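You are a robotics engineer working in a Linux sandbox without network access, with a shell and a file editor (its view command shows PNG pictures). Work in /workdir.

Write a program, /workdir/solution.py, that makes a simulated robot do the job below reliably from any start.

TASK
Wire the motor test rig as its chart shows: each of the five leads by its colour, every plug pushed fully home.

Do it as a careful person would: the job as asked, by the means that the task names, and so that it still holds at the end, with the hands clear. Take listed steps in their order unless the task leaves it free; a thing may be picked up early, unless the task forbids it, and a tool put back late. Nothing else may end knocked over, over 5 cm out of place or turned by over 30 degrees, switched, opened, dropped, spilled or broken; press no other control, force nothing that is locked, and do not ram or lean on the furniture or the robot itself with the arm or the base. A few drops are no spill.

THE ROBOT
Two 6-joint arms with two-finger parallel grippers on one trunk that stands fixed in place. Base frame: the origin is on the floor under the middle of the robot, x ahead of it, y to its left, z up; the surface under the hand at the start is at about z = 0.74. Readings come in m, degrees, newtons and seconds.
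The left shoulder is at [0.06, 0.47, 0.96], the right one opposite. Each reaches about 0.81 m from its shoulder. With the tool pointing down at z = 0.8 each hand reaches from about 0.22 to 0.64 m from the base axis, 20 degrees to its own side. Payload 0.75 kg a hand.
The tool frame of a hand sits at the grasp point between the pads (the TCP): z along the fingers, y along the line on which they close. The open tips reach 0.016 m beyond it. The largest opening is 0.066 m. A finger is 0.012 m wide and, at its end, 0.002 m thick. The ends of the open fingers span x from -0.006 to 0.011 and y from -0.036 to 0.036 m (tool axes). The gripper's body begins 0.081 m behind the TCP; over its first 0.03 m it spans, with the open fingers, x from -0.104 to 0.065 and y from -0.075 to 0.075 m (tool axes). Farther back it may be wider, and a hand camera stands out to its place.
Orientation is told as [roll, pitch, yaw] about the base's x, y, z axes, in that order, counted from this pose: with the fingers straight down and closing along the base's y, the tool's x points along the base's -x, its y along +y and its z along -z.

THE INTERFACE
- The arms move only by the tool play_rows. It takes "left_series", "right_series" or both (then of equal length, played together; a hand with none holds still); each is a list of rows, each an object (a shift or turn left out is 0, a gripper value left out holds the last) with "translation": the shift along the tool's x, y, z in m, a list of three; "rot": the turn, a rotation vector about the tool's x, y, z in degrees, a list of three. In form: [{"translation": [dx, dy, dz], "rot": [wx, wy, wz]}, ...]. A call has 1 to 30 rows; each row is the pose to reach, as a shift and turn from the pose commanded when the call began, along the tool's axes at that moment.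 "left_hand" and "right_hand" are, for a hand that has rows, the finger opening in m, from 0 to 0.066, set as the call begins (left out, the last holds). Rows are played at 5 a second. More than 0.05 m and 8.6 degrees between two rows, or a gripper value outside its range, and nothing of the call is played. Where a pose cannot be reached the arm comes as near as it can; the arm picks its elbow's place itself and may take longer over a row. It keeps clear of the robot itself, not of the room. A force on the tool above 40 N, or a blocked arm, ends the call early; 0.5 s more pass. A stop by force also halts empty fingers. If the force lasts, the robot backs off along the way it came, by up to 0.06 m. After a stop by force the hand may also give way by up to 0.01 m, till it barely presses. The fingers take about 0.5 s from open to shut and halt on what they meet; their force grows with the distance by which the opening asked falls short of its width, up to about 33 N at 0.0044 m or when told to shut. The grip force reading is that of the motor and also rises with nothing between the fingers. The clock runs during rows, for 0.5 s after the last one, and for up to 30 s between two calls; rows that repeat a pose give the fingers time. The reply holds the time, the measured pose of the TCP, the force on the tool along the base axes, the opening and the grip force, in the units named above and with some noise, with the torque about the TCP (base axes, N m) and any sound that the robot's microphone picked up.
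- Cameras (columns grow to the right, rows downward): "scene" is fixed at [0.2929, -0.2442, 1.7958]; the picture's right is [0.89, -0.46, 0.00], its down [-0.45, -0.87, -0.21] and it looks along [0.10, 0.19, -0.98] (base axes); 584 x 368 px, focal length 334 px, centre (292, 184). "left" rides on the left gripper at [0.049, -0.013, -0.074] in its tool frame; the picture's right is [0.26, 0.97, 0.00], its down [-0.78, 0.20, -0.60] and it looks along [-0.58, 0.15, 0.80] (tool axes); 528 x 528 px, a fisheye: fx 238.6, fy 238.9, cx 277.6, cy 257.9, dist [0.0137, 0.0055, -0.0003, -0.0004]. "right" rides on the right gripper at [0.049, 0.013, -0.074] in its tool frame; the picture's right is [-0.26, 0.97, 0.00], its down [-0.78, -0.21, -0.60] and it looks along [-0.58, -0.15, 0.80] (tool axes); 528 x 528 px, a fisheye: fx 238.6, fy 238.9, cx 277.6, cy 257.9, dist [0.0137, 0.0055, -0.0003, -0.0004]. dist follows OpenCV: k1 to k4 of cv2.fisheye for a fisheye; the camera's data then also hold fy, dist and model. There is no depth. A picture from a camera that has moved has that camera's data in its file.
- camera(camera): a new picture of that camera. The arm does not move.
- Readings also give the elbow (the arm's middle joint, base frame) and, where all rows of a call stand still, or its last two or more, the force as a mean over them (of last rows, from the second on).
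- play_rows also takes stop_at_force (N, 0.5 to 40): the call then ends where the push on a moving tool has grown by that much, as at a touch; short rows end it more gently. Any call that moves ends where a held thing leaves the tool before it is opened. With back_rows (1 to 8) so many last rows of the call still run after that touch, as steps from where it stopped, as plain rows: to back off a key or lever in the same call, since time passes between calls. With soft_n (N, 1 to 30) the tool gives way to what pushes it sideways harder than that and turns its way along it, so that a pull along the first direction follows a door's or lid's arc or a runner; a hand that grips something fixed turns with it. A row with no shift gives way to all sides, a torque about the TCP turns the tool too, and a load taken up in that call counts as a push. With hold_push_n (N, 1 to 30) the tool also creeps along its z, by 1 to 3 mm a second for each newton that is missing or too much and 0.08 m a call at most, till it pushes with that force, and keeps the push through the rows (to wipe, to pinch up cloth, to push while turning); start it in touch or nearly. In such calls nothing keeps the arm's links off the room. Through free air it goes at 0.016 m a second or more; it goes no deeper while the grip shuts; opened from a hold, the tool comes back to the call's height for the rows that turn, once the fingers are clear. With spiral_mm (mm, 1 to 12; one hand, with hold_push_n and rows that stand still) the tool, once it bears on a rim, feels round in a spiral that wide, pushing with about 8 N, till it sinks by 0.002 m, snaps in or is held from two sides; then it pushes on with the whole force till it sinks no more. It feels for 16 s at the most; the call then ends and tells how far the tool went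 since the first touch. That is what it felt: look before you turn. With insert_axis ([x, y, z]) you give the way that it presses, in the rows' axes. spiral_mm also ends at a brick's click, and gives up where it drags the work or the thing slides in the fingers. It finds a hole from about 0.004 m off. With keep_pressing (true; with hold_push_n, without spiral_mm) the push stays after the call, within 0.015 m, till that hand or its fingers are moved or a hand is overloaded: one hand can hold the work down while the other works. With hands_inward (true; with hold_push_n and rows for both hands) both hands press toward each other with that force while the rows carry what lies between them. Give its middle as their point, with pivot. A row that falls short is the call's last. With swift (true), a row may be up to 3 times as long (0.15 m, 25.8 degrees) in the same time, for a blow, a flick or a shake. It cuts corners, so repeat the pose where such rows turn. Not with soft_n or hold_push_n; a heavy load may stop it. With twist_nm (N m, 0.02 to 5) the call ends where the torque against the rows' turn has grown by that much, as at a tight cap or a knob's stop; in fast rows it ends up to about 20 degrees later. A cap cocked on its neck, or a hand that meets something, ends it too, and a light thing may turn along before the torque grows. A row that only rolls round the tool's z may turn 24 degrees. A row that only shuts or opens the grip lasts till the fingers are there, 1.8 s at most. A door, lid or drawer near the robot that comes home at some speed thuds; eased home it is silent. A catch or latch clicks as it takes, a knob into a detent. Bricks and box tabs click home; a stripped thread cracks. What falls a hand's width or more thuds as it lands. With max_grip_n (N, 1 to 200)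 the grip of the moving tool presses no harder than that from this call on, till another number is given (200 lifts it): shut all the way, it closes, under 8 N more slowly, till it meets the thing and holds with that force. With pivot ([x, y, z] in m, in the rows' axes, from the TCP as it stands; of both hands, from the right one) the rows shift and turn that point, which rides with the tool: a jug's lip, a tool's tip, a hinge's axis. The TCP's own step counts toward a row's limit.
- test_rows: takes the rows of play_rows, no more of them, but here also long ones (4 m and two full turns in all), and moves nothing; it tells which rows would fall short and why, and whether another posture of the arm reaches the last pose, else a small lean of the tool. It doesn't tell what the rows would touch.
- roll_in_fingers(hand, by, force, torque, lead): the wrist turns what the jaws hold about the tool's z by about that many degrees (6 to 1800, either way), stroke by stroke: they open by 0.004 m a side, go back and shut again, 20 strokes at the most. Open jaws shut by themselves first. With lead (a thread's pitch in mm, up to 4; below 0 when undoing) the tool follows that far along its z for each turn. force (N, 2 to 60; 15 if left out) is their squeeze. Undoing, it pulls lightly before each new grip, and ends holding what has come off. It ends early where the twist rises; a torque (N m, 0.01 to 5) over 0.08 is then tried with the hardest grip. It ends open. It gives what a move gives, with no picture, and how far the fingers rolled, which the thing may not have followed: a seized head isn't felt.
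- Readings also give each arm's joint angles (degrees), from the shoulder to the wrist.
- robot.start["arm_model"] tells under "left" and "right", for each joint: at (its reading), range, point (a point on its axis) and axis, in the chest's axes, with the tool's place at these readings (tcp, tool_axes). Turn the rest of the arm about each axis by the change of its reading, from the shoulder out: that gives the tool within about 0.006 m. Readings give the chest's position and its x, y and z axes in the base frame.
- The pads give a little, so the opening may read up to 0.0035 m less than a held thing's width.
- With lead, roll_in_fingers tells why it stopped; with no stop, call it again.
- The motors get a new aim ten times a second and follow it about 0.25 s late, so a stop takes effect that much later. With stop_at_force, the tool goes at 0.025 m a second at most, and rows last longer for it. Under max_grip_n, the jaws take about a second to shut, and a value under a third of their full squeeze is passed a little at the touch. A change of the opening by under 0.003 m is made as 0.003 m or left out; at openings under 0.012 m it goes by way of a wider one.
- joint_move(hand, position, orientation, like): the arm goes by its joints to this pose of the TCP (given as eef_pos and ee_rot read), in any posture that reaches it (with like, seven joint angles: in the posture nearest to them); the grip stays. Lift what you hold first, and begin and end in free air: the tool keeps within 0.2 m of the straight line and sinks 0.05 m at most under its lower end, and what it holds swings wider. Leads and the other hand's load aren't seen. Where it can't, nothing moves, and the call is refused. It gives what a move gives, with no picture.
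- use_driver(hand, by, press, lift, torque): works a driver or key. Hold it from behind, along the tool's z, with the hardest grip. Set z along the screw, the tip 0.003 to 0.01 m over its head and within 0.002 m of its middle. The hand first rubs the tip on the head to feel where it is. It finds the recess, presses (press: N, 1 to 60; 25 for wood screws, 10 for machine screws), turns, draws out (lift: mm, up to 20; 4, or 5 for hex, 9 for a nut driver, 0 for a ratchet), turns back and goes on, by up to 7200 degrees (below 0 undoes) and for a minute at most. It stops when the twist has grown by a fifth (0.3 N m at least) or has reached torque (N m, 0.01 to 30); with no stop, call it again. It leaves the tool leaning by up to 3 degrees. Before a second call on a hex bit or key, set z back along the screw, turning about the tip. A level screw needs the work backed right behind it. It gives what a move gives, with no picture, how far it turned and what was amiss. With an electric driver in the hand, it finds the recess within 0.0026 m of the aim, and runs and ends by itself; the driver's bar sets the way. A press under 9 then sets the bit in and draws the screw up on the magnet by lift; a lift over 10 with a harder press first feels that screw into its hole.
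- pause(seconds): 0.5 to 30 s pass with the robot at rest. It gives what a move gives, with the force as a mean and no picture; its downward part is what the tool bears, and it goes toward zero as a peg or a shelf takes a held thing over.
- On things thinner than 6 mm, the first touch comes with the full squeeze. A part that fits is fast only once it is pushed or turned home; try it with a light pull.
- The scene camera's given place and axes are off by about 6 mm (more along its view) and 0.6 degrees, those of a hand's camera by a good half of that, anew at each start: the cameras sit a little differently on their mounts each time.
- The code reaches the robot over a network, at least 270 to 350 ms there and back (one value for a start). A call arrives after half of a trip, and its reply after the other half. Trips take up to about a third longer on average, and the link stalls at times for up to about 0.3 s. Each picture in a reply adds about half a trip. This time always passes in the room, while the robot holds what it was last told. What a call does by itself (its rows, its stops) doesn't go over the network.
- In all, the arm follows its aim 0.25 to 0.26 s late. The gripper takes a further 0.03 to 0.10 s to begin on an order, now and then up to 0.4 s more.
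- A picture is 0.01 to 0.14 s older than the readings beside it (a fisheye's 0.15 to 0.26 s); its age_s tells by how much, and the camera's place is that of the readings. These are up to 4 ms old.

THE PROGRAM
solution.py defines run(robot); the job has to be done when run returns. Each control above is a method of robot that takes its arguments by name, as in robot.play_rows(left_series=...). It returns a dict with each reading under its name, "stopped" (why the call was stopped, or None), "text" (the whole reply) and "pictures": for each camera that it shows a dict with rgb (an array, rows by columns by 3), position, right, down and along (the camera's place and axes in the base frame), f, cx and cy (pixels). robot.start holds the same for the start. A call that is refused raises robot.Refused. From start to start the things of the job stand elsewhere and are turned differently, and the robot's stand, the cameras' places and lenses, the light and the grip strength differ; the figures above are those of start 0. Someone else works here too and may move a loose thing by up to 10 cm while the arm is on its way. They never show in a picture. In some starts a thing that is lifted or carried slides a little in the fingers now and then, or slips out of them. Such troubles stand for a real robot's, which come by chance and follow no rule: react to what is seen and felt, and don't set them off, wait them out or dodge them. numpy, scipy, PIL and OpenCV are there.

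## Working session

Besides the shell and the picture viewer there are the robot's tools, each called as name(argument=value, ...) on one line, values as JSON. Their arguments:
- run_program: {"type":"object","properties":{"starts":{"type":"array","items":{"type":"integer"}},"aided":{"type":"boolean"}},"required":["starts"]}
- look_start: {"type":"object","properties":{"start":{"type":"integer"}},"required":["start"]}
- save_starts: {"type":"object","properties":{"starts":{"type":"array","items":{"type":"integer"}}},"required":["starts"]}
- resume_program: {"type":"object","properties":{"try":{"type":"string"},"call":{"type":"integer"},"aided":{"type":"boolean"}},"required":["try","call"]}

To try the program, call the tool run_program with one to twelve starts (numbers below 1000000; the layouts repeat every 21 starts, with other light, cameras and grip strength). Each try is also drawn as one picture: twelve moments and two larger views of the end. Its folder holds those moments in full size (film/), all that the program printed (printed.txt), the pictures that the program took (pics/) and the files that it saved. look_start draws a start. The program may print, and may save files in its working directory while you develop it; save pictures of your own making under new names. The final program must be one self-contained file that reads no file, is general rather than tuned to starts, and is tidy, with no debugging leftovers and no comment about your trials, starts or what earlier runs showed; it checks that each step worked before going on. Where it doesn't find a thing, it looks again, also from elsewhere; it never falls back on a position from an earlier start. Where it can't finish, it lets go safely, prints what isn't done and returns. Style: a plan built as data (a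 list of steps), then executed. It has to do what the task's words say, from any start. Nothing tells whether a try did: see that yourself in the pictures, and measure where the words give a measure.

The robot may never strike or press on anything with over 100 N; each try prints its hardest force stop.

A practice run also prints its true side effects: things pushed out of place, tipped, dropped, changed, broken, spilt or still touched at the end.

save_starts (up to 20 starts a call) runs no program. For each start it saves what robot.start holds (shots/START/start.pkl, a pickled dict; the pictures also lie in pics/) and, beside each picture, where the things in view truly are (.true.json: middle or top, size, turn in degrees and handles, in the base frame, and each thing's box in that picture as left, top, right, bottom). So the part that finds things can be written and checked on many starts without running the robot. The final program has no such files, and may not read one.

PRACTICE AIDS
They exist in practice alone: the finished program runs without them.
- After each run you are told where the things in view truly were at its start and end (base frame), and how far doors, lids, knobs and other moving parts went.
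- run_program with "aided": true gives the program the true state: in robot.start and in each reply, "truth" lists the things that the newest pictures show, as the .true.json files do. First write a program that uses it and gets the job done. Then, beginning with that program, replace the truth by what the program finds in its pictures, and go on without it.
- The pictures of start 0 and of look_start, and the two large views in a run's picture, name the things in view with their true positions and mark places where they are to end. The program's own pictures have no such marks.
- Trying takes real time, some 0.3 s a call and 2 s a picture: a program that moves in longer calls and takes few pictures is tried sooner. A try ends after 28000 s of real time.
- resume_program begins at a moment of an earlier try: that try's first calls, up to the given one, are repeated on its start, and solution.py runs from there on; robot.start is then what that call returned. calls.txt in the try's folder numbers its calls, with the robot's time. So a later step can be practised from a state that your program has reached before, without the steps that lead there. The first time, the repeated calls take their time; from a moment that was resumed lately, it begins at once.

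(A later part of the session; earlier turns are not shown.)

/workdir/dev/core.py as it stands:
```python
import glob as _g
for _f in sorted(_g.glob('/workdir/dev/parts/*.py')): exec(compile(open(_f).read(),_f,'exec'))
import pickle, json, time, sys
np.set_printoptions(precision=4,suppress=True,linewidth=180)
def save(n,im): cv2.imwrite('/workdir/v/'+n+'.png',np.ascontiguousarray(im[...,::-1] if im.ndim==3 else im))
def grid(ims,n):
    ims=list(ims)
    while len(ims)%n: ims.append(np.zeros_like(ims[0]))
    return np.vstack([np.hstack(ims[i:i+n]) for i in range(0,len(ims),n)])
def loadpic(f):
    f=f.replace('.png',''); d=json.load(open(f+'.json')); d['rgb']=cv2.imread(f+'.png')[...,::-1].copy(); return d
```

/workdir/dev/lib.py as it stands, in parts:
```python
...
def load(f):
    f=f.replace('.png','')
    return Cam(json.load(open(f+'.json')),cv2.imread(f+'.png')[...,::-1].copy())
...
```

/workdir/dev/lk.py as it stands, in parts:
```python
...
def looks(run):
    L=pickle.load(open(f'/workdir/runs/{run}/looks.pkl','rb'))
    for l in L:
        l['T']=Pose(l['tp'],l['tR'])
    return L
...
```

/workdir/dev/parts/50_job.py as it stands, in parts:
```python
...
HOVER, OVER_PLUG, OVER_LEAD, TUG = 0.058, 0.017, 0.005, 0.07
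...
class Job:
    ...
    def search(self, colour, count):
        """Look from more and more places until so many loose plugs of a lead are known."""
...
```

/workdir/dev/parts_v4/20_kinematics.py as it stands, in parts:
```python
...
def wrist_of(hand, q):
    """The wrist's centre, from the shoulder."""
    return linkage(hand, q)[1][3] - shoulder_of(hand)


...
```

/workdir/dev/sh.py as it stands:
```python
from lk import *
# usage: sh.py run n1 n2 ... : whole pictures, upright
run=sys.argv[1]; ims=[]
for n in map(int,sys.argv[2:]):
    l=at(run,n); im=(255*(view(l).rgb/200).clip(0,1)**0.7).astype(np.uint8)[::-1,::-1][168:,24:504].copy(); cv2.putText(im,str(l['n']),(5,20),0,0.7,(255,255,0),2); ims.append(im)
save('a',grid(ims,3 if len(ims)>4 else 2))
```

```bash
cd /workdir/runs/013_start16 && sed -n 296,312p calls.txt | cut -c1-300; sed -n 458,468p log.txt | cut -c1-200; grep -n 'travel.*219' log.txt | cut -c1-160; head -5 printed.txt
```

```text
296 534.4 s camera
297 538.2 s play_rows
298 542.4 s play_rows
299 544.1 s play_rows
300 545.8 s play_rows
301 546.1 s camera
302 548.3 s play_rows
303 553.1 s play_rows
304 553.5 s camera
305 555.5 s play_rows
306 575.6 s play_rows
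307 577.6 s play_rows
308 579.4 s play_rows
309 581.3 s play_rows
310 583.3 s play_rows
311 585.1 s play_rows
312 587.0 s play_rows
291   524   close [ -74.3 -157.7    8.1] y-56 p-6.7 r-12 from [ -73.5 -158.6    6. ] y-54 p-0.3 r-4
292   528   glide [ -73.6 -157.7   22.4] err [1.1 0.6 1. ] [ 0.2 -0.  -0. ] dq 0.04 0.52 0.61 0.47 0.04 -0.36 F [-3.3 -2.7  2.6]
293   530   grip 0 0.0111 [ -71.9 -156.    23.1]
293   530   pinch True [ -74.3 -157.7    8.1] y-56 p-6.7 r-12 [-2.  26.   1.5]
294   532   glide [ -89.  -139.2   35.1] err [-1.5  2.5  3.2] [ 0.5 -0.1 -0.2] dq -0.10 1.81 0.87 0.09 -0.20 0.08 F [ 0.2 -0.9 -2.3]
295   534   glide [ -90.6 -136.7  100. ] err [-1.6  0.5  0.4] [0.2 0.2 0.5] dq -0.02 1.77 1.45 0.10 -0.62 0.13 F [ 1.7  2.6 -1.7]
296   534   CAUGHT
296   534  lay_down [ -91.4 -140.8    8.1] y-56 p-6.7 r-12
297   538   travel right [ -88.5 -139.5   34.7] err [-6.1 -6.8 44.8] [ 1.8 -1.   0.4] dq 0.10 -9.67 12.35 0.39 -3.30 0.50 F [-2.6 -2.1  3.1]
298   542   glide [ -88.5 -139.5   24.2] err [-7.5 -9.8 39.6] [ 1.1 -0.6  0.5] dq 0.06 -10.47 15.20 0.28 -4.51 0.76 F [-3.7 -4.5  0.9]
299   544   grip 0.024 0.024 [ -96.2 -149.    63.8]
18: 13    31   travel left [-209.7  281.1  219.4] err [-0.7  1.4  0.8] [0.1 0.  0.1] dq -0.26 0.75 0.85 0.30 0.03 -0.26 F [ 0.8 -0.4 -1.8]
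36: 24    56   travel right [-208.3 -418.5  219.7] err [-0.8  0.5 -0.8] [ 0.   0.4 -0.1] dq 0.26 1.14 -0.09 -0.03 -0.03 0.29 F [ 2.9  1.3 -0.1]
474:302   548   travel right [-209.3 -419.3  219.6] err [111.4 268.3 -89.1] [-16.1  -6.  -53. ] dq 24.98 84.78 -112.39 -14.64 53.74 69.61 F [ 0.  -1.1 -1.6]
479:305   556   travel left [-211.1  280.7  219.5] err [ 114.4 -327.3  -83.8] [-12.1  -0.9   2.1] dq 22.93 56.80 -62.06 4.62 -1.42 24.23 F [0.7 4.6 6.4]
523:306   576   travel left [-211.1  280.7  219.5] err [ 113.6 -325.8  -83.1] [-11.8  -0.7   2.2] dq 22.92 56.61 -61.89 4.51 -1.09 24.29 F [-2.   8.1  4.4]
525:307   578   travel left [-211.1  280.7  219.5] err [ 113.6 -325.7  -83. ] [-11.8  -0.6   2.2] dq 22.88 56.63 -61.96 4.62 -0.99 24.22 F [-2.1  8.5  4. ]
527:308   579   travel left [-211.1  280.7  219.5] err [ 113.6 -325.6  -83. ] [-11.8  -0.6   2.2] dq 22.88 56.61 -61.93 4.62 -1.00 24.21 F [-2.7  7.1  5. ]
529:309   581   travel left [-211.1  280.7  219.5] err [ 113.6 -325.5  -82.9] [-11.8  -0.6   2.2] dq 22.87 56.58 -61.90 4.62 -1.00 24.21 F [-3.   7.8  4.4]
531:310   583   travel left [-211.1  280.7  219.5] err [ 113.5 -325.5  -82.9] [-11.8  -0.6   2.2] dq 22.88 56.57 -61.88 4.62 -1.01 24.22 F [-2.8  7.3  4.4]
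533:311   585   travel left [-211.1  280.7  219.5] err [ 113.5 -325.4  -82.9] [-11.8  -0.6   2.2] dq 22.87 56.55 -61.84 4.62 -1.03 24.21 F [-2.8  7.6  3.7]
535:312   587   travel left [-211.1  280.7  219.5] err [ 113.5 -325.3  -82.8] [-11.8  -0.6   2.2] dq 22.87 56.53 -61.82 4.62 -1.03 24.20 F [-2.3  7.9  4.2]
537:313   589   travel left [-211.1  280.7  219.5] err [ 113.5 -325.3  -82.8] [-11.8  -0.6   2.2] dq 22.87 56.53 -61.82 4.62 -1.03 24.20 F [-3.   7.4  3.7]
539:314   591   travel left [-211.1  280.7  219.5] err [ 113.3 -325.   -82.8] [-11.8  -0.6   2.2] dq 22.86 56.45 -61.67 4.62 -1.10 24.20 F [-2.8  8.8  4.2]
541:315   593   travel left [-211.1  280.7  219.5] err [ 113.3 -324.9  -82.8] [-11.8  -0.6   2.2] dq 22.85 56.43 -61.64 4.62 -1.11 24.19 F [-3.5  8.7  3.1]
543:316   595   travel left [-211.1  280.7  219.5] err [ 113.3 -324.9  -82.8] [-11.7  -0.6   2.2] dq 22.88 56.49 -61.76 4.55 -0.97 24.25 F [-2.1  8.4  3.6]
545:317   596   travel left [-211.1  280.7  219.5] err [ 113.3 -324.8  -82.8] [-11.7  -0.6   2.2] dq 22.87 56.47 -61.72 4.55 -0.98 24.24 F [-2.9  8.2  3.8]
596:318   619   travel left [-211.1  280.7  219.5] err [ 113.6 -324.4  -82.8] [-11.7  -0.6   2.2] dq 22.82 56.44 -61.68 4.57 -1.01 24.18 F [-3.   9.4  3. ]
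598:319   621   travel left [-211.1  280.7  219.5] err [ 113.6 -324.4  -82.8] [-11.7  -0.6   2.2] dq 22.82 56.44 -61.68 4.57 -1.01 24.18 F [-2.8  8.3  4.4]
600:320   623   travel left [-211.1  280.7  219.5] err [ 113.6 -324.3  -82.8] [-11.7  -0.6   2.2] dq 22.81 56.43 -61.64 4.57 -1.02 24.18 F [-3.4  8.3  2.1]
602:321   625   travel left [-211.1  280.7  219.5] err [ 113.6 -324.3  -82.8] [-11.7  -0.6   2.2] dq 22.81 56.43 -61.64 4.57 -1.02 24.18 F [-3.7  7.6  3.5]
604:322   627   travel left [-211.1  280.7  219.5] err [ 113.6 -324.3  -82.8] [-11.7  -0.6   2.2] dq 22.81 56.43 -61.64 4.57 -1.02 24.18 F [-2.7  9.3  4.2]
606:323   629   travel left [-211.1  280.7  219.5] err [ 113.6 -324.3  -82.8] [-11.7  -0.6   2.2] dq 22.81 56.43 -61.64 4.57 -1.02 24.18 F [-2.4  7.7  4.1]
608:324   631   travel left [-211.1  280.7  219.5] err [ 113.7 -324.2  -82.8] [-11.7  -0.6   2.2] dq 22.80 56.42 -61.64 4.57 -1.02 24.16 F [-3.7  8.5  3.1]
610:325   633   travel left [-211.1  280.7  219.5] err [ 113.7 -324.2  -82.8] [-11.7  -0.6   2.2] dq 22.80 56.42 -61.64 4.57 -1.02 24.16 F [-3.6  8.5  4.1]
612:326   635   travel left [-211.1  280.7  219.5] err [ 113.7 -324.2  -82.8] [-11.7  -0.6   2.2] dq 22.80 56.42 -61.64 4.57 -1.02 24.16 F [-3.3  8.2  2.9]
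614:327   637   travel left [-211.1  280.7  219.5] err [ 113.7 -324.2  -82.9] [-11.7  -0.6   2.2] dq 22.80 56.43 -61.63 4.57 -1.04 24.16 F [-3.7  9.1  3.5]
616:328   639   travel left [-211.1  280.7  219.5] err [ 113.7 -324.2  -82.9] [-11.7  -0.6   2.2] dq 22.80 56.43 -61.63 4.57 -1.04 24.16 F [-3.2  8.8  2.5]
618:329   641   travel left [-211.1  280.7  219.5] err [ 113.7 -324.2  -82.9] [-11.7  -0.6   2.2] dq 22.80 56.43 -61.63 4.57 -1.04 24.16 F [-4.   8.1  3.6]
669:330   664   travel left [-211.1  280.7  219.5] err [ 113.9 -323.9  -83. ] [-11.6  -0.6   2.2] dq 22.78 56.47 -61.70 4.51 -0.93 24.18 F [-2.7  9.1  3.9]
671:331   666   travel left [-211.1  280.7  219.5] err [ 113.9 -323.9  -83. ] [-11.6  -0.6   2.2] dq 22.78 56.47 -61.70 4.51 -0.93 24.18 F [-3.7  8.9  3.8]
673:332   668   travel left [-211.1  280.7  219.5] err [ 113.9 -323.9  -83. ] [-11.6  -0.6   2.2] dq 22.78 56.47 -61.70 4.51 -0.93 24.18 F [-4.2  9.7  3.9]
675:333   670   travel left [-211.1  280.7  219.5] err [ 113.9 -323.9  -83. ] [-11.6  -0.6   2.2] dq 22.78 56.47 -61.70 4.51 -0.93 24.18 F [-2.5  9.8  3.8]
677:334   672   travel left [-211.1  280.7  219.5] err [ 114.  -324.   -83.2] [-11.6  -0.6   2.2] dq 22.78 56.52 -61.74 4.51 -0.93 24.18 F [-3.3  8.7  2.9]
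679:335   674   travel left [-211.1  280.7  219.5] err [ 114.1 -324.   -83.2] [-11.6  -0.6   2.2] dq 22.77 56.53 -61.77 4.51 -0.92 24.17 F [-3.6  8.2  2.7]
681:336   676   travel left [-211.1  280.7  219.5] err [ 114.1 -324.   -83.2] [-11.6  -0.6   2.2] dq 22.77 56.53 -61.77 4.51 -0.92 24.17 F [-3.   8.4  2.6]
683:337   678   travel left [-211.1  280.7  219.5] err [ 114.1 -324.   -83.2] [-11.6  -0.6   2.2] dq 22.77 56.53 -61.77 4.51 -0.92 24.17 F [-3.5  9.3  3.2]
685:338   680   travel left [-211.1  280.7  219.5] err [ 114.1 -324.   -83.2] [-11.6  -0.6   2.2] dq 22.77 56.53 -61.77 4.51 -0.92 24.17 F [-2.4  9.   3.9]
687:339   682   travel left [-211.1  280.7  219.5] err [ 114.1 -324.   -83.2] [-11.6  -0.6   2.2] dq 22.77 56.53 -61.77 4.51 -0.92 24.17 F [-3.5  8.4  2.9]
689:340   684   travel left [-211.1  280.7  219.5] err [ 114.1 -323.9  -83.3] [-11.6  -0.6   2.2] dq 22.76 56.52 -61.73 4.51 -0.95 24.16 F [-2.5  9.4  1.6]
691:341   686   travel left [-211.1  280.7  219.5] err [ 114.1 -323.9  -83.3] [-11.6  -0.6   2.2] dq 22.76 56.52 -61.73 4.51 -0.95 24.16 F [-4.4  8.3  3.1]
694:342   688   travel left [-211.1  280.7  219.5] err [ 114.2 -323.9  -83.3] [-11.6  -0.6   2.2] dq 22.76 56.53 -61.76 4.52 -0.94 24.15 F [-2.8  8.6  2.6]
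wire purple: the pin doesn't find the hole
wire purple: refused: row 1 steps farther than a row can; nothing moved
wire purple: refused: row 1 steps farther than a row can; nothing moved
wire purple: refused: row 1 steps farther than a row can; nothing moved
wire purple: refused: row 1 steps farther than a row can; nothing moved
```

```bash
cd /workdir/runs && ls 013_start16; python - <<'E'
import re,glob
import numpy as np
for f in sorted(glob.glob('01[0-3]_start*/log.txt')):
    n=0
    for l in open(f):
        m=re.search(r'err \[([^\]]*)\].*F \[([^\]]*)\]',l)
        if m and 'press' not in l:
            e=np.array(m[1].split(),float);F=np.array(m[2].split(),float)
            if np.linalg.norm(e)>14:
                n+=1
                if n<3: print(f[:11],re.sub(' +',' ',l.strip())[:170])
E
```

```text
calls.txt
caught296.png
film
film.png
log.txt
looks.pkl
pics
printed.txt
solution.py
010_start0/ 148 270 glide [ -65.2 -117.3 57.1] err [ 1.5 -2.4 18. ] [-0.2 -0.8 -0.9] dq 1.13 -0.10 0.05 0.38 1.84 -0.39 F [ 2.9 3.3 -2.3]
010_start0/ 149 273 travel right [ -61.8 -118.3 69.5] err [-3.1 2.3 14.1] [-0.3 -0.8 -0.4] dq 1.21 -2.03 0.09 0.39 2.40 -0.29 F [0.2 1.5 0.7]
010_start2/ 178 331 travel right [ -64.9 -145. 57.2] err [-10. 19.6 4.9] [ 0.5 -0.6 3.3] dq 2.27 0.02 -0.25 0.24 -0.75 -1.04 F [0.6 7. 2.5]
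010_start2/ 180 334 glide [ -44.4 -144.9 61.6] err [-6.8 12.4 1.8] [ 0.3 -0.3 2. ] dq 1.57 0.23 0.77 0.00 -0.33 -0.18 F [-3.7 0.3 1.5]
010_start3/ 426 953 glide [-62.8 -69.8 18.1] err [ 6.4 -3.3 16.4] [-0.4 -1.4 -0.5] dq -0.24 -0.78 -0.75 -0.14 0.43 -1.23 F [-1.9 3.5 14.2]
010_start3/ 427 956 glide [-64.6 -68. 16.3] err [ 8.7 -4.5 15.8] [-0.9 -1.8 -0.6] dq -0.47 -0.65 -0.99 -1.08 -0.00 -0.66 F [ 1.4 -1.6 13.6]
011_start4/ 226 468 glide [-57.2 48.8 19.7] err [-2. 8.7 13. ] [ 1.1 -1.1 0.9] dq 0.93 -0.53 0.67 0.06 0.05 -0.26 F [-5.5 -4. 8. ]
011_start4/ 228 472 glide [-59.3 55.8 63. ] err [ 0.2 -8.3 -15.3] [-1.4 1. -0.6] dq 0.42 3.17 0.75 -0.05 0.06 0.21 F [ 4.3 5.9 -6.4]
012_start12 132 264 glide [-122.7 -73.5 33.5] err [12.4 1.8 10.1] [-1. -0.8 1. ] dq -1.11 1.74 -0.26 -0.76 0.07 0.67 F [ 6.3 -9.2 -1.8]
012_start12 134 268 glide [-92.6 -48.7 120. ] err [ 0.9 0.1 -24. ] [1.7 1.1 0.1] dq -0.10 5.39 -0.96 0.77 0.30 -0.64 F [ 13.3 -24.1 -15.3]
012_start16 234 462 glide [-56.3 50.7 56.4] err [ -5.1 5.4 -12.8] [1.3 1.5 0.7] dq 0.40 3.54 1.19 0.50 0.58 0.19 F [-3.1 -0.1 -7.5]
012_start16 242 477 glide [-53. 46.7 59.7] err [ -8.1 5.2 -23.8] [1.9 2.3 0.3] dq 0.04 4.83 0.89 0.67 0.53 -0.04 F [-1.1 -0.2 -9.1]
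013_start15 307 609 travel right [-209.6 12.4 32. ] err [ 4.7 -2.3 21.4] [ 0.8 -0.5 -0.4] dq -0.65 -4.33 5.62 -0.12 -1.28 0.24 F [1.5 0.5 0.5]
013_start15 308 612 glide [-209.6 12.4 21.5] err [ 5. -1.9 22.5] [ 1.2 -0.6 0.1] dq -0.68 -6.04 9.49 -0.02 -3.41 1.10 F [2.2 3.2 0.7]
013_start16 297 538 travel right [ -88.5 -139.5 34.7] err [-6.1 -6.8 44.8] [ 1.8 -1. 0.4] dq 0.10 -9.67 12.35 0.39 -3.30 0.50 F [-2.6 -2.1 3.1]
013_start16 298 542 glide [ -88.5 -139.5 24.2] err [-7.5 -9.8 39.6] [ 1.1 -0.6 0.5] dq 0.06 -10.47 15.20 0.28 -4.51 0.76 F [-3.7 -4.5 0.9]
013_start2/ 397 757 glide [-226. -201.9 20.8] err [27.2 9.2 18. ] [ 3.6 -3.7 -1.5] dq -1.74 0.15 -1.85 -0.44 -1.56 0.05 F [19.8 11.4 1.5]
013_start20 237 428 glide [-200.5 -55. 37.1] err [16.2 -7.5 5.2] [ 0.4 -0.7 -2.2] dq -2.29 1.48 -0.71 -0.42 0.17 -0.17 F [ 9.8 3. -2. ]
013_start20 240 433 travel right [-200.6 -53.4 37.1] err [14.7 -7.9 3.6] [ 0.4 -0.6 -2. ] dq -2.22 0.13 -0.40 -0.27 0.44 -0.01 F [8.7 1.6 2.3]
```

```bash
cd /workdir/dev && python - <<'E'
from lk import *
s=pickle.load(open('/workdir/shots/0/start.pkl','rb'))
print([ (j['range']) for j in s['arm_model']['right']['joints']] if 'joints' in s['arm_model']['right'] else s['arm_model']['right'])
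print(s.keys())
for run,a,b in (('013_start16',283,304),('013_start15',295,312)):
    for l in looks(run):
        if a<=l['n']<=b: print(l['n'],l['hand'],np.degrees(l['q']).round(1),(l['tp']*1000).round(),round(np.linalg.norm(wrist_of(l['hand'],l['q'])),3))
E
sed -n '/^30[4-9] /p;/^31[0-4] /p' ../runs/013_start15/log.txt | cut -c1-180
```

```text
{'at': [50.13, 6.86, 0.0, 72.66, -0.02, 101.37, 49.85], 'range': [[-175.0, 175.0], [-104.0, 70.0], [0.0, 0.0], [2.0, 178.0], [-175.0, 175.0], [-105.0, 126.0], [-175.0, 175.0]], 'point': [[0.06, -0.47, -0.048], [0.06, -0.47, 0.0], [0.06, -0.47, 0.0], [0.1209, -0.3971, 0.2907], [0.2469, -0.2462, 0.3271], [0.31, -0.1707, 0.3453], [0.3089, -0.172, 0.2406]], 'axis': [[0.0, 0.0, 1.0], [-0.7675, 0.641, 0.0], [0.0, 0.0, 0.0], [-0.7675, 0.641, 0.0], [0.6303, 0.7547, 0.182], [-0.7675, 0.6411, -0.0003], [-0.0097, -0.0121, -0.9999]], 'slides': [False, False, False, False, False, False, False], 'tcp': [0.3081, -0.1731, 0.1456], 'tool_axes': [[-1.0, -0.004, 0.009], [-0.0041, 0.9999, -0.012], [-0.0089, -0.0121, -0.9999]]}
dict_keys(['stopped', 'text', 'clock', 'left_eef_pos', 'left_ee_rot', 'left_contact_force', 'left_wrist_torque', 'left_opening', 'left_finger_force', 'left_joint angles', 'left_elbow', 'right_eef_pos', 'right_ee_rot', 'right_contact_force', 'right_wrist_torque', 'right_opening', 'right_finger_force', 'right_joint angles', 'right_elbow', 'chest position', 'chest axes', 'pictures', 'arm_model'])
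284 right [ 54.7  37.4  87.4 -32.5  42.7  79.5] [-111. -141.   79.] 0.477
286 right [ 48.   58.9  43.  -13.1  85.5 114.9] [ -72. -159.   73.] 0.583
288 right [ 52.5  51.5  60.2 -26.5  71.5 102.1] [ -76. -155.   76.] 0.551
291 right [ 52.1  57.3  56.9 -26.6  71.1 106.4] [ -73. -158.   36.] 0.558
301 right [ 50.8  70.5  11.4 -15.6 113.1  98. ] [ -96. -150.  127.] 0.606
304 left [50.  41.7 63.2 -2.5 59.8 54.3] [-97. -47. 136.] 0.545
295 left [48.9 34.  79.5 -9.3 59.8 53.3] [-118.   78.  121.] 0.501
298 right [ 67.5  58.1  45.3 -23.5  82.6 105.1] [-193.    1.   78.] 0.579
301 right [ 67.3  62.5  45.  -23.7  79.4 107. ] [-191.   -0.   33.] 0.58
311 right [ 68.2  69.6  20.4 -22.  101.4 112.1] [-203.    7.   88.] 0.604
304   603   glide [-208.3   14.5   32. ] err [ 9.3 -4.1  0.5] [ 0.2 -0.4 -1.2] dq -1.15 0.52 0.62 -0.20 -0.02 0.06 F [-0.5 -8.9  1.9]
305   605   glide [-199.    10.3  100. ] err [-0.7  0.8 -0.8] [ 0.1 -0.4  0. ] dq -0.95 2.43 1.00 -0.27 -0.25 0.58 F [ 2.8  0.  -3.7]
306   605   CAUGHT
306   605  lay_down [-211.2   13.8    5.8] y-45 p-0.2 r-1
307   609   travel right [-209.6   12.4   32. ] err [ 4.7 -2.3 21.4] [ 0.8 -0.5 -0.4] dq -0.65 -4.33 5.62 -0.12 -1.28 0.24 F [1.5 0.5 0.5]
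308   612   glide [-209.6   12.4   21.5] err [ 5.  -1.9 22.5] [ 1.2 -0.6  0.1] dq -0.68 -6.04 9.49 -0.02 -3.41 1.10 F [2.2 3.2 0.7]
309   613   grip 0.024 0.0233 [-202.8    9.    44.1]
310   615   glide [-209.6   12.4   78. ] err [ 7.3 -6.9 10.2] [-0.1 -0.6 -0.6] dq -0.95 -5.41 10.78 0.28 -3.86 1.74 F [ 2.2 -1.  -2. ]
311   615     sight right True [0.  0.4 0. ] [-0.  0.  0.]
311   615       true purple [-195.7   12.9    3.1] [0.346, 0.037, 0.746] -41.0 90
311   615     saw purple [-236.  -72.    6.] -47 0.42; purple [-196.   17.    6.] -42 0.68;
311   615  picked False
311   615 TUG purple [-211.2   13.8    5.8] y-45 p-0.2 r-1
312   622   travel right [-214.6 -374.   217.1] err [ 0.1 -4.1 16.1] [ 0.8 -0.4  0.3] dq -1.15 -0.87 -1.51 1.06 2.87 -1.90 F [2.7 1.4 0.5]
313   626   travel left [-110.    93.8  130. ] err [-0.5  0.7  1.1] [0.  0.  0.3] dq -0.10 0.22 0.99 0.33 -0.00 -0.11 F [-3.4  3.5  0.1]
314   626     sight left True [-0.1  0.2  0.3] [ 0. -0. -0.]
314   626       true red te [-11.7 136.5  45.1] [0.529, 0.162, 0.788] 0.0 91
314   626     saw black [-144.  324.    6.] -4 0.78; purple [-197.   17.    6.] -41 0.43;
```

```bash
cd /workdir && cat > solution.py <<'E'
def run(robot):
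    def show(r): print('STOPPED', r['stopped']); print([l for l in r['text'].split('\n') if not l.startswith(('left_','chest','right_j','right_el','right_w','right_f','right_o'))]); print([k for k in r if not k.startswith(('left','right'))])
    row=lambda x,y,z: dict(translation=[x,y,z],rot=[0,0,0])
    show(robot.play_rows(right_series=[row(-0.04*k,0,0) for k in range(1,14)]+[row(-0.04*k,0,0) for k in range(12,-1,-1)]))
    show(robot.play_rows(right_series=[row(0,0,0)]*2))
    show(robot.play_rows(right_series=[row(0.04*k,0,0) for k in range(1,4)]))
    show(robot.play_rows(right_series=[row(0,0.04*k,0) for k in range(1,7)]))
E
```

```text
(no output)
```

run_program(starts=[0], aided=true)

```text
start 0: the program ran to its end; ended at 7 s after 4 calls; force stops 0; side effects: none; picture: runs/014_start0/film.png
truly, at the start (base frame, m): red test lead middle [0.371, 0.125, 0.742]; red test plug middle [0.494, 0.167, 0.746], turned 89.0 degrees; red test plug middle [0.492, 0.079, 0.746], turned 89.0 degrees; yellow test lead middle [0.277, -0.172, 0.743]; yellow test plug middle [0.39, -0.125, 0.746], turned 87.0 degrees; yellow test plug middle [0.406, -0.212, 0.746], turned 92.0 degrees; black test lead middle [0.333, 0.279, 0.742]; black test plug middle [0.461, 0.262, 0.746], turned 63.0 degrees; black test plug middle [0.421, 0.184, 0.746], turned 63.0 degrees; blue test lead middle [0.266, -0.186, 0.744]; blue test plug middle [0.395, -0.177, 0.746], turned 77.0 degrees; blue test plug middle [0.371, -0.261, 0.746], turned 77.0 degrees; purple test lead middle [0.365, -0.097, 0.742]; purple test plug middle [0.482, -0.146, 0.746], turned 86.0 degrees
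truly, at the end (base frame, m): red test lead middle [0.371, 0.125, 0.742]; red test plug middle [0.494, 0.167, 0.746], turned 89.0 degrees; red test plug middle [0.492, 0.079, 0.746], turned 89.0 degrees; yellow test lead middle [0.277, -0.172, 0.743]; yellow test plug middle [0.39, -0.125, 0.746], turned 87.0 degrees; yellow test plug middle [0.406, -0.212, 0.746], turned 92.0 degrees; black test lead middle [0.333, 0.279, 0.742]; black test plug middle [0.461, 0.262, 0.746], turned 63.0 degrees; black test plug middle [0.421, 0.184, 0.746], turned 63.0 degrees; blue test lead middle [0.266, -0.186, 0.744]; blue test plug middle [0.395, -0.177, 0.746], turned 77.0 degrees; blue test plug middle [0.371, -0.261, 0.746], turned 77.0 degrees; purple test lead middle [0.365, -0.097, 0.742]; purple test plug middle [0.492, -0.059, 0.746], turned 88.0 degrees; purple test plug middle [0.482, -0.146, 0.746], turned 86.0 degrees
STOPPED None
['clock: 1.8', 'right_eef_pos: [0.4568, -0.1742, 1.1046]', 'right_ee_rot: [-0.4, 0.8, 0.1]', 'right_contact_force: [-2.3, -1.2, -0.8]', 'right hand out of reach, approached as far as the arm can: row 4 (row 4: the arm is stretched; short by 0.009 m and 0.0 degrees)', "right joints allow a turn about the tool's z of: [130.0, -210.0]"]
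['stopped', 'text', 'clock', 'chest position', 'chest axes', 'truth', 'pictures']
STOPPED None
['clock: 3.0', 'right_eef_pos: [0.4568, -0.1742, 1.1048]', 'right_ee_rot: [-0.4, 0.7, 0.1]', 'right_contact_force: [-1.8, -1.0, -1.2]', 'right_mean force: [-2.09, -1.62, -0.73]', "right joints allow a turn about the tool's z of: [130.0, -210.0]"]
['stopped', 'text', 'clock', 'chest position', 'chest axes', 'truth', 'pictures']
STOPPED None
['clock: 4.6', 'right_eef_pos: [0.3405, -0.1732, 1.1009]', 'right_ee_rot: [-1.0, 1.1, 0.5]', 'right_contact_force: [4.1, 4.1, 2.9]', "right joints allow a turn about the tool's z of: [120.0, -220.0]"]
['stopped', 'text', 'clock', 'chest position', 'chest axes', 'truth', 'pictures']
STOPPED None
['clock: 6.4', 'right_eef_pos: [0.3412, -0.0583, 1.0993]', 'right_ee_rot: [-0.9, 0.4, 0.3]', 'right_contact_force: [1.0, 1.3, 0.0]', 'right hand out of reach, approached as far as the arm can: row 3 (row 3: joint 5 at its end (1 is at the shoulder); short by 0.005 m and 0.0 degrees)', "right joints allow a turn about the tool's z of: [120.0, -230.0]"]
['stopped', 'text', 'clock', 'chest position', 'chest axes', 'truth', 'pictures']
```

```bash
cd /workdir/dev && cat > b2.sh <<'E'
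#!/bin/bash
# b2.sh run from to : condensed log between call numbers
awk -v a=$2 -v b=$3 '$1>=a && $1<=b' /workdir/runs/$1/log.txt | grep -E "PLUG_IN|TUG|trace|CAUGHT|UNCONF|moved$|close None|pinch| pick |probe|RECOVER|SEARCH|RESEAT|lay_down|!!|insert |grip 0 ${4:+|$4}" | sed -E 's/^ *([0-9]+) +[0-9]+ +/\1 /; s/ +/ /g; s/\[ /[/g; s/ p-?[0-9.]+ r-?[0-9]+ tilt/ t/; s/\[.heard: snap.\]/SNAP/; s/ (left|right) (red|black|yellow|blue|purple)$//; s/([0-9])\.[0-9]*/\1/g; s/ p-?[01] r-?[0-9]+//; s/ \[-2 26 1\]//; s/ sw 0//; s/^[0-9]+ (probe|pinch|moved|entry|!! SNAP|insert)/\1/; s/^[0-9]+ grip 0 0 .*/g/; s/ y -?[0-9]+ roll/ r/; s/ sure 0//' | grep -v '^g$' | cut -c1-90 | awk '/PLUG_IN|RECOVER/{printf "\n%s",$0;next}{printf " | %s",$0}'; echo
E
chmod +x b2.sh; ./b2.sh 013_start3 170 300; ./b2.sh 013_start15 200 420;  ./b2.sh 013_start20 180 560
```

```text
 | probe True 0 | !! SNAP
184 PLUG_IN blue [10] | 184 pick right blue [-118 -339 5] y-41 t 30 | pinch True [-116 -339 5] y-50 | insert 10 r 0 | probe True 0 | !! SNAP
211 PLUG_IN purple [9, 11] | 211 pick right purple [-116 -20 5] y-18 t 30 | moved | 214 pick left purple [-93 62 5] y-13 t 20 | moved | 216 pick left purple [-103 31 5] y-76 t 20 | pinch True [-103 30 5] y-77 | 226 CAUGHT | 226 lay_down [-109 53 5] y-77 | 231 TUG purple [-105 50 6 ] y-60 | 244 trace 6 from [-113 66 3] | 254 pick left purple [-80 59 5] y-59 t 20 | pinch True [-80 59 5] y-59 | 264 lay_down [-110 -80 6] y-57 | 270 pick right purple [-111 -79 5] y-65 t 25 sw 12 | pinch True [-112 -77 6] y-65 [1 26 1] | insert 11 r 0 | probe True 0
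299 RECOVER Setback("the plug didn't snap home") | 299 RESEAT purple 11
 | insert 8 r 0 | probe True 0 | !! SNAP
217 PLUG_IN purple [9, 11] | 217 pick right purple [-161 -121 5] y-31 t 30 | pinch True [-157 -122 5] y-35 | 228 CAUGHT | 228 lay_down [-177 -108 5] y-35 | 233 TUG purple [-179 -105 6 ] y-32 | 247 trace 6 from [-196 -97 3] | 256 pick right purple [-121 -55 6 ] y-36 t 30 sw 12 | pinch True [-118 -57 6 ] y-36 | 266 CAUGHT | 266 lay_down [-140 -48 6 ] y-36 | 271 TUG purple [-141 -44 6 ] y-38 | 285 trace 6 from [-155 -34 6] | 296 pick right purple [-191 0 6 ] y-44 t 25 sw 12 | pinch True [-191 0 5] y-45 [-2 22 1] | 306 CAUGHT | 306 lay_down [-211 13 5] y-45 | 311 TUG purple [-211 13 5] y-45 | 325 trace 6 from [-223 31 8] | 335 SEARCH purple 1 | 338 pick right purple [-236 -70 6 ] y-49 t 30 | pinch False [-235 -70 5] y-49 | pinch False [-235 -70 5] y-49 [-2 26 5] | 346 pick right purple [-236 -70 6 ] y-49 t 30 | pinch False [-236 -70 5] y-49 [-5 26 1] | pinch False [-236 -70 5] y-49 [-5 26 5]
354 RECOVER Setback("the plug couldn't be picked up")
354 PLUG_IN purple [9, 11] | 354 SEARCH purple 2 | 389 TUG purple [-236 -70 5] y-53 | 402 trace 6 from [-249 -56 3]
402 RECOVER Setback("the lead can't be got hold of")
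402 PLUG_IN purple [9, 11] | 402 SEARCH purple 2 | 404 pick right purple [-236 -70 5] y-49 t 30 | pinch False [-236 -70 5] y-49 [1 26 1] | pinch False [-236 -70 5] y-49 [1 26 5] | 412 pick right purple [-235 -70 5] y-50 t 30 | pinch False [-235 -70 5] y-49 [-8 26 1] | pinch False [-235 -70 5] y-49 [-8 26 5] | 420 TUG purple [-236 -70 5] y-49
 | probe True 0 | !! SNAP
192 PLUG_IN purple [9, 11] | 192 pick right purple [-90 -48 6 ] y-3 t 30 | pinch True [-90 -49 5] y-2 | 202 CAUGHT | 202 lay_down [-114 -48 5] y-2 | 207 TUG purple [-113 -49 5] y-2 | 219 trace 6 from [-131 -48 3 ] | 228 pick right purple [-179 -53 6] y1 t 30 | pinch True [-178 -53 5] y2 [1 26 5] | 239 CAUGHT | 239 lay_down [-202 -53 5] y2 | 244 TUG purple [-185 -62 6 ] y-7 | 256 trace 6 from [-203 -60 3 ] | 265 SEARCH purple 1 | 267 pick right purple [-90 39 5] y1 t 30 | pinch True [-89 38 5] y-2 | insert 9 r 0 | probe True 0 | !! SNAP
293 PLUG_IN purple [11] | 293 SEARCH purple 1 | 315 pick right purple [-257 -93 6 ] y-104 t 30 | pinch True [-256 -92 5] y-104 | insert 11 r -6 | probe False 0 | probe False 0 | probe True 1 | !! SNAP
349 PLUG_IN black [1, 6] | 350 pick left black [-118 259 5] y19 t 20 | pinch True [-118 259 5] y20 | 360 lay_down [-170 180 6] y-6 | 365 pick left black [-147 342 5] y20 t 30 | pinch True [-147 342 5] y20 | insert 1 r -0 | probe False 0 | probe True 0 | !! SNAP
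396 PLUG_IN black [6] | 397 pick right black [-167 178 5] y-6 t 35 sw 24 | moved | 400 pick left black [-170 160 5] y-35 t 20 | pinch True [-170 160 5] y-35 [-2 20 1] | 411 lay_down [-170 100 6] y-47 | 417 pick right black [-170 99 6 ] y-51 t 30 sw 24 | pinch True [-170 99 5] y-50 | 427 CAUGHT | 427 lay_down [-192 110 5] y-50 | 432 TUG black [-156 99 5] y-50 | 450 trace 6 from [-176 124 2] | 461 SEARCH black 1 | 465 pick left black [-207 149 6 ] y-58 t 10 | pinch True [-207 148 5] y-58 [1 20 5] | 475 lay_down [-210 80 6] y-57 | 481 pick right black [-208 78 5] y-64 t 20 sw 12 | pinch False [-208 78 5] y-64 | pinch False [-208 78 5] y-64 [-2 26 5] | 489 pick right black [-208 77 5] y-64 t 20 sw 12 | pinch False [-208 78 5] y-64 [1 26 1] | pinch False [-208 78 5] y-64 [1 26 5] | 497 TUG black [-208 78 5] y-64 | 514 trace 6 from [-222 106 2]
525 RECOVER Setback("the plug couldn't be picked up")
525 PLUG_IN black [6] | 525 SEARCH black 1 | 529 pick left black [-239 140 5] y-70 t 10 | pinch True [-238 139 5] y-70 [-5 26 1] | 540 lay_down [-210 80 6] y-57 | 546 pick right black [-206 77 6 ] y-66 t 20 sw 12 | pinch False [-206 77 5] y-67 [-5 26 1] | pinch False [-206 77 5] y-67 [-5 26 5] | 554 pick right black [-206 76 5] y-66 t 20 sw 12 | pinch False [-206 77 5] y-66 [-8 26 1]
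```

```bash
cd /workdir/runs && awk '$1>=338 && $1<=346' 013_start15/log.txt | cut -c1-190 | sed 's/  */ /g'; awk '$1>=482 && $1<=489' 013_start20/log.txt | cut -c1-190| sed 's/  */ /g'; cd ../dev; python sh.py 013_start15 340 343;  cp ../v/a.png ../v/b.png;  python sh.py 013_start20 483 486; python -c "
import cv2,numpy as np
a=cv2.imread('/workdir/v/a.png');b=cv2.imread('/workdir/v/b.png');print(a.shape);cv2.imwrite('/workdir/v/a.png',np.vstack([b,a]))"
```

```text
338 691 sight right True [0.2 0.3 0. ] [-0. 0. -0.]
338 691 true blue t [ -13.4 -104.6 45. ] [0.529, -0.079, 0.788] 0.0 91
338 691 saw purple [-237. -70. 6.] -49 0.72;
338 691 pick right purple [-236.8 -70.3 6. ] y-49 p0.3 r0 tilt 30 sw 0
339 697 travel right [-237.9 -69. 76.6] err [ 0.8 -0.8 22.5] [ 1. -0.7 0.1] dq -0.21 -2.44 0.89 0.27 1.11 -0.79 F [0.5 0.8 1.6]
340 697 sight right True [-0.3 -0. 0.1] [-0. 0. -0.]
340 697 true purple [-237.2 -74.9 3. ] [0.305, -0.051, 0.746] -49.0 90
340 697 saw purple [-236. -71. 6.] -49 0.61;
341 701 glide [-237.1 -69.5 35.6] err [ 2.3 -0.9 20.9] [ 1. -0.6 0.2] dq -0.06 -2.47 1.34 0.24 0.72 -0.76 F [0.8 1. 1.3]
342 704 glide [-237.1 -69.5 35.6] err [-0.5 0.9 20.6] [ 1.4 -0.6 -0.1] dq -0.13 -2.55 2.10 0.10 0.48 -0.26 F [-2.5 -5.8 0.9]
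343 704 sight right True [ 0.2 -0.1 -0.2] [ 0. 0. -0.]
343 704 true purple [-237.2 -74.9 3. ] [0.305, -0.051, 0.746] -49.0 90
343 704 close [-235.9 -70.7 5.8] y-49 p-0.6 r1 from [-236.1 -70.7 6. ] y-49 p-0.3 r0
344 708 glide [-236.9 -69.5 20. ] err [ 1.6 0.3 22.6] [ 1.2 -0.7 0.2] dq 0.07 -2.79 2.28 0.21 0.56 -0.61 F [-1.6 -4.3 1.4]
344 708 pinch False [-235.9 -70.7 5.8] y-49 p-0.6 r1 [-2. 26. 1.5]
345 710 glide [-236.9 -69.5 23.5] err [ 1.1 1.8 21.8] [ 1.5 -0.9 0.3] dq -0.12 -2.63 2.10 0.16 0.38 -0.40 F [-0.3 -0.9 0.7]
345 710 pinch False [-235.9 -70.7 5.8] y-49 p-0.6 r1 [-2. 26. 5.]
346 712 glide [-235.8 -67.7 75.3] err [ 0.8 2. 22.7] [ 1.8 -0.7 0.2] dq -0.11 -0.78 1.37 0.03 0.43 -0.12 F [ 1.5 4.4 -2.7]
346 712 picked False
346 712 pick right purple [-236.1 -70.7 6. ] y-49 p-0.3 r0 tilt 30 sw 0
482 941 travel right [-207.3 77.1 76.2] err [-2.7 -6.4 43.7] [-0.3 0.7 0.3] dq -0.18 -4.19 -0.01 0.40 5.07 -1.87 F [0.4 0.8 2. ]
483 941 sight right True [-0.1 -0.3 -0.3] [-0.1 0.1 -0.1]
483 941 true black [-207.3 71.4 4.6] [0.332, -0.003, 0.746] -64.0 90
483 941 saw black [-209. 78. 6.] -64 0.89;
484 946 glide [-207.3 76.7 35.1] err [-4.2 -7.2 41.6] [-0.4 0.6 0.5] dq -0.02 -5.33 2.66 0.38 3.60 -1.52 F [0.1 2.5 1.2]
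485 952 glide [-207.3 76.7 35.1] err [-3.9 -5.1 44.1] [-0.1 0.8 0.6] dq -0.05 -5.22 2.81 0.61 4.00 -1.78 F [-3.3 -5.4 0.6]
486 952 sight right True [-0.3 -0.2 0.1] [ 0. 0. -0.1]
486 952 true black [-207.4 71.4 4.7] [0.332, -0.003, 0.746] -64.0 90
486 952 close [-208.9 78.1 5.8] y-64 p-0.0 r3 from [-208.7 77.8 5.8] y-64 p-0.4 r-0
487 957 glide [-207.6 77.1 19.6] err [-2. -2.3 47.4] [0.7 0.5 0.5] dq -0.16 -5.65 2.95 0.73 3.49 -1.68 F [0.3 0.2 1.8]
487 957 pinch False [-208.9 78.1 5.8] y-64 p-0.0 r3 [-2. 26. 1.5]
488 960 glide [-207.6 77.1 23.1] err [-2. -2.2 47.6] [0.8 0.3 0.4] dq -0.08 -5.69 3.01 0.54 3.34 -1.40 F [0.2 0.8 0.8]
488 960 pinch False [-208.9 78.1 5.8] y-64 p-0.0 r3 [-2. 26. 5.]
489 962 glide [-209.6 74.9 100.7] err [-3.1 -2.8 46. ] [-0.1 0.5 0.6] dq -0.02 -1.04 -1.64 0.05 5.56 -1.90 F [-0.1 -0.1 -2.3]
489 962 picked False
489 962 pick right black [-208.7 77.8 5.8] y-64 p-0.4 r-0 tilt 20 sw 12
(360, 960, 3)
```

View /workdir/v/a.png

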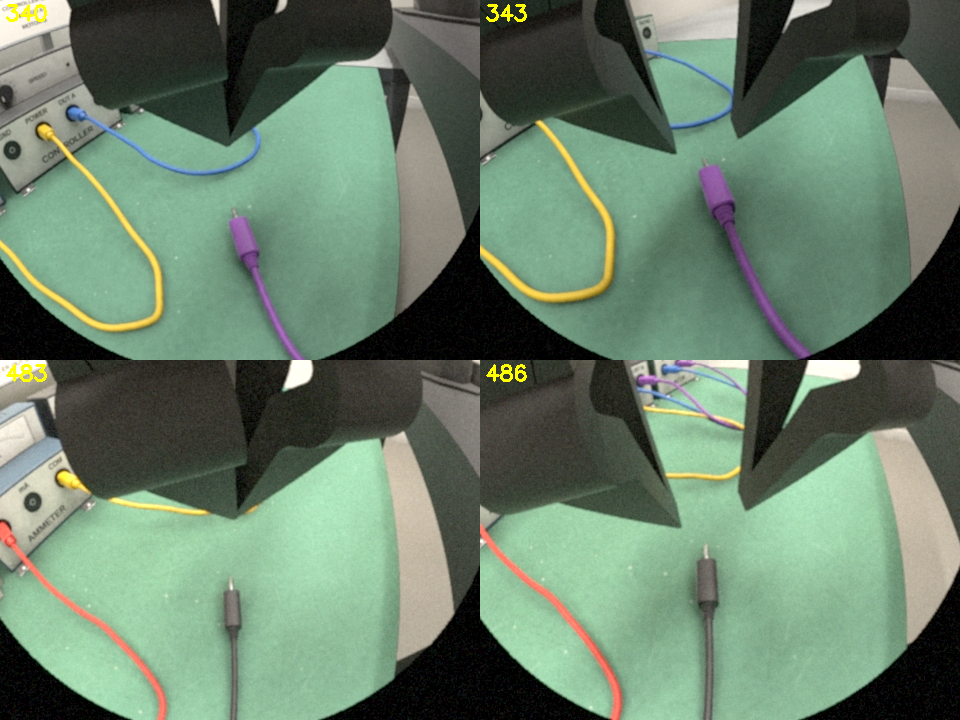

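```bash
cd /workdir/runs && awk '$1>=349 && $1<=358' 013_start3/log.txt | cut -c1-150 | sed 's/  */ /g' | grep -v sight; awk '$1>=382 && $1<=393' 013_start3/log.txt | cut -c1-150| sed 's/  */ /g' | grep -v sight; cd ../dev; cat sh.py; python sh.py 013_start3 335 345 347 352 358 384 387 418
```

```text
349 686 true purple [ -5.3 -252.3 47.9] [0.529, -0.234, 0.788] -2.0 90
349 686 trace 6 from [-153.8 -34.8 3.4] sure 0.9214743589743588
350 694 travel right [-76.4 -49.2 111.8] err [-0.1 -3. -1.5] [-0.4 0.1 0. ] dq -0.20 0.16 1.33 0.03 -0.21 -0.22 F [-5.3 -5.1 0.2]
351 694 true yellow [ -6.9 -53.2 47.8] [0.529, -0.035, 0.788] 1.0 91
352 699 glide [-76.4 -49.2 53.8] err [ 0.6 -1.9 -2.2] [-0.5 -0.1 0.1] dq -0.09 0.52 -0.06 -0.24 0.47 -0.01 F [-0.6 -0.4 0.7]
353 701 grip 0 0.0023 [-76. -51.2 51.2]
354 704 glide [ -73.2 -119.2 57.8] err [-1. 0.8 1.2] [ 0.1 -0.4 0.1] dq 0.44 1.89 0.41 0.06 -0.10 -0.05 F [ 5.2 5.1 -1.9]
355 706 grip 0.018 0.0182 [ -72.6 -120. 59.4]
356 708 glide [ -72.6 -120. 117.4] err [ 1.1 -2.4 0.4] [-0.4 -0.2 0.2] dq 0.10 2.15 0.73 -0.22 0.05 -0.17 F [ 0.6 -0.5 -3.1]
357 714 travel right [-120. -119.2 120. ] err [ 0.4 -0.8 0.5] [ 0.1 -0.2 -0.3] dq -0.07 1.95 0.15 0.03 0.22 0.38 F [ 4.2 4.7 -1.3]
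358 714 true blue t [ -6.6 -97.2 47.8] [0.529, -0.079, 0.788] 0.0 91
358 714 tugged
358 714 SEARCH purple 1
383 779 travel left [-231.6 51.1 76.3] err [1.9 1. 1.5] [ 0.2 -0.5 0.1] dq -0.15 0.25 -0.13 -0.32 0.26 0.37 F [ 1.5 -0.8 0.9]
384 779 true purple [-231.7 49.9 8.9] [0.305, 0.07, 0.749] -185.0 85
384 779 saw purple [-228. 48. 17.] -180 0.66;
385 783 glide [-231.7 48.3 45.7] err [0.3 1.3 0.3] [ 0.3 -0.4 -0.2] dq 0.04 0.28 0.12 -0.46 0.18 0.37 F [0.7 0.3 1.1]
386 785 glide [-231.7 48.3 45.7] err [0.5 0.9 0.1] [ 0.1 -0.4 -0.2] dq 0.31 0.29 0.96 -0.33 -0.20 0.18 F [-2. 2.1 0.3]
387 785 true purple [-231.7 49.9 8.9] [0.305, 0.07, 0.749] -185.0 85
387 785 close [-231.8 47.2 11.9] y-179 p-9.3 r-16 from [-227.9 48.3 16.7] y-180 p-7.0 r-3
388 788 glide [-236.3 47.2 25.3] err [ 0.2 2.1 -0.3] [ 0.4 -0.1 -0.2] dq -0.12 0.42 0.04 -0.22 0.43 0.11 F [-0.6 1.7 1.3]
389 789 grip 0 0.0152 [-236.1 48.7 24.9]
390 791 grip 0.026 0.026 [-236.2 48.9 24.6]
390 791 pinch False [-231.8 47.2 11.9] y-179 p-9.3 r-16 [-2. 26. 1.5]
391 794 glide [-236.3 47.2 28.8] err [0.7 0.2 0.9] [-0.1 -0.2 -0.1] dq -0.12 0.32 -0.04 0.06 0.17 -0.00 F [ 0.3 -0.4 1.1]
392 795 grip 0 0.0 [-236.2 44. 33.4]
393 798 grip 0.026 0.026 [-236.1 43.6 33.7]
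393 798 pinch False [-231.8 47.2 11.9] y-179 p-9.3 r-16 [-2. 26. 5.]
from lk import *
# usage: sh.py run n1 n2 ... : whole pictures, upright
run=sys.argv[1]; ims=[]
for n in map(int,sys.argv[2:]):
    l=at(run,n); im=(255*(view(l).rgb/200).clip(0,1)**0.7).astype(np.uint8)[::-1,::-1][168:,24:504].copy(); cv2.putText(im,str(l['n']),(5,20),0,0.7,(255,255,0),2); ims.append(im)
save('a',grid(ims,3 if len(ims)>4 else 2))
```

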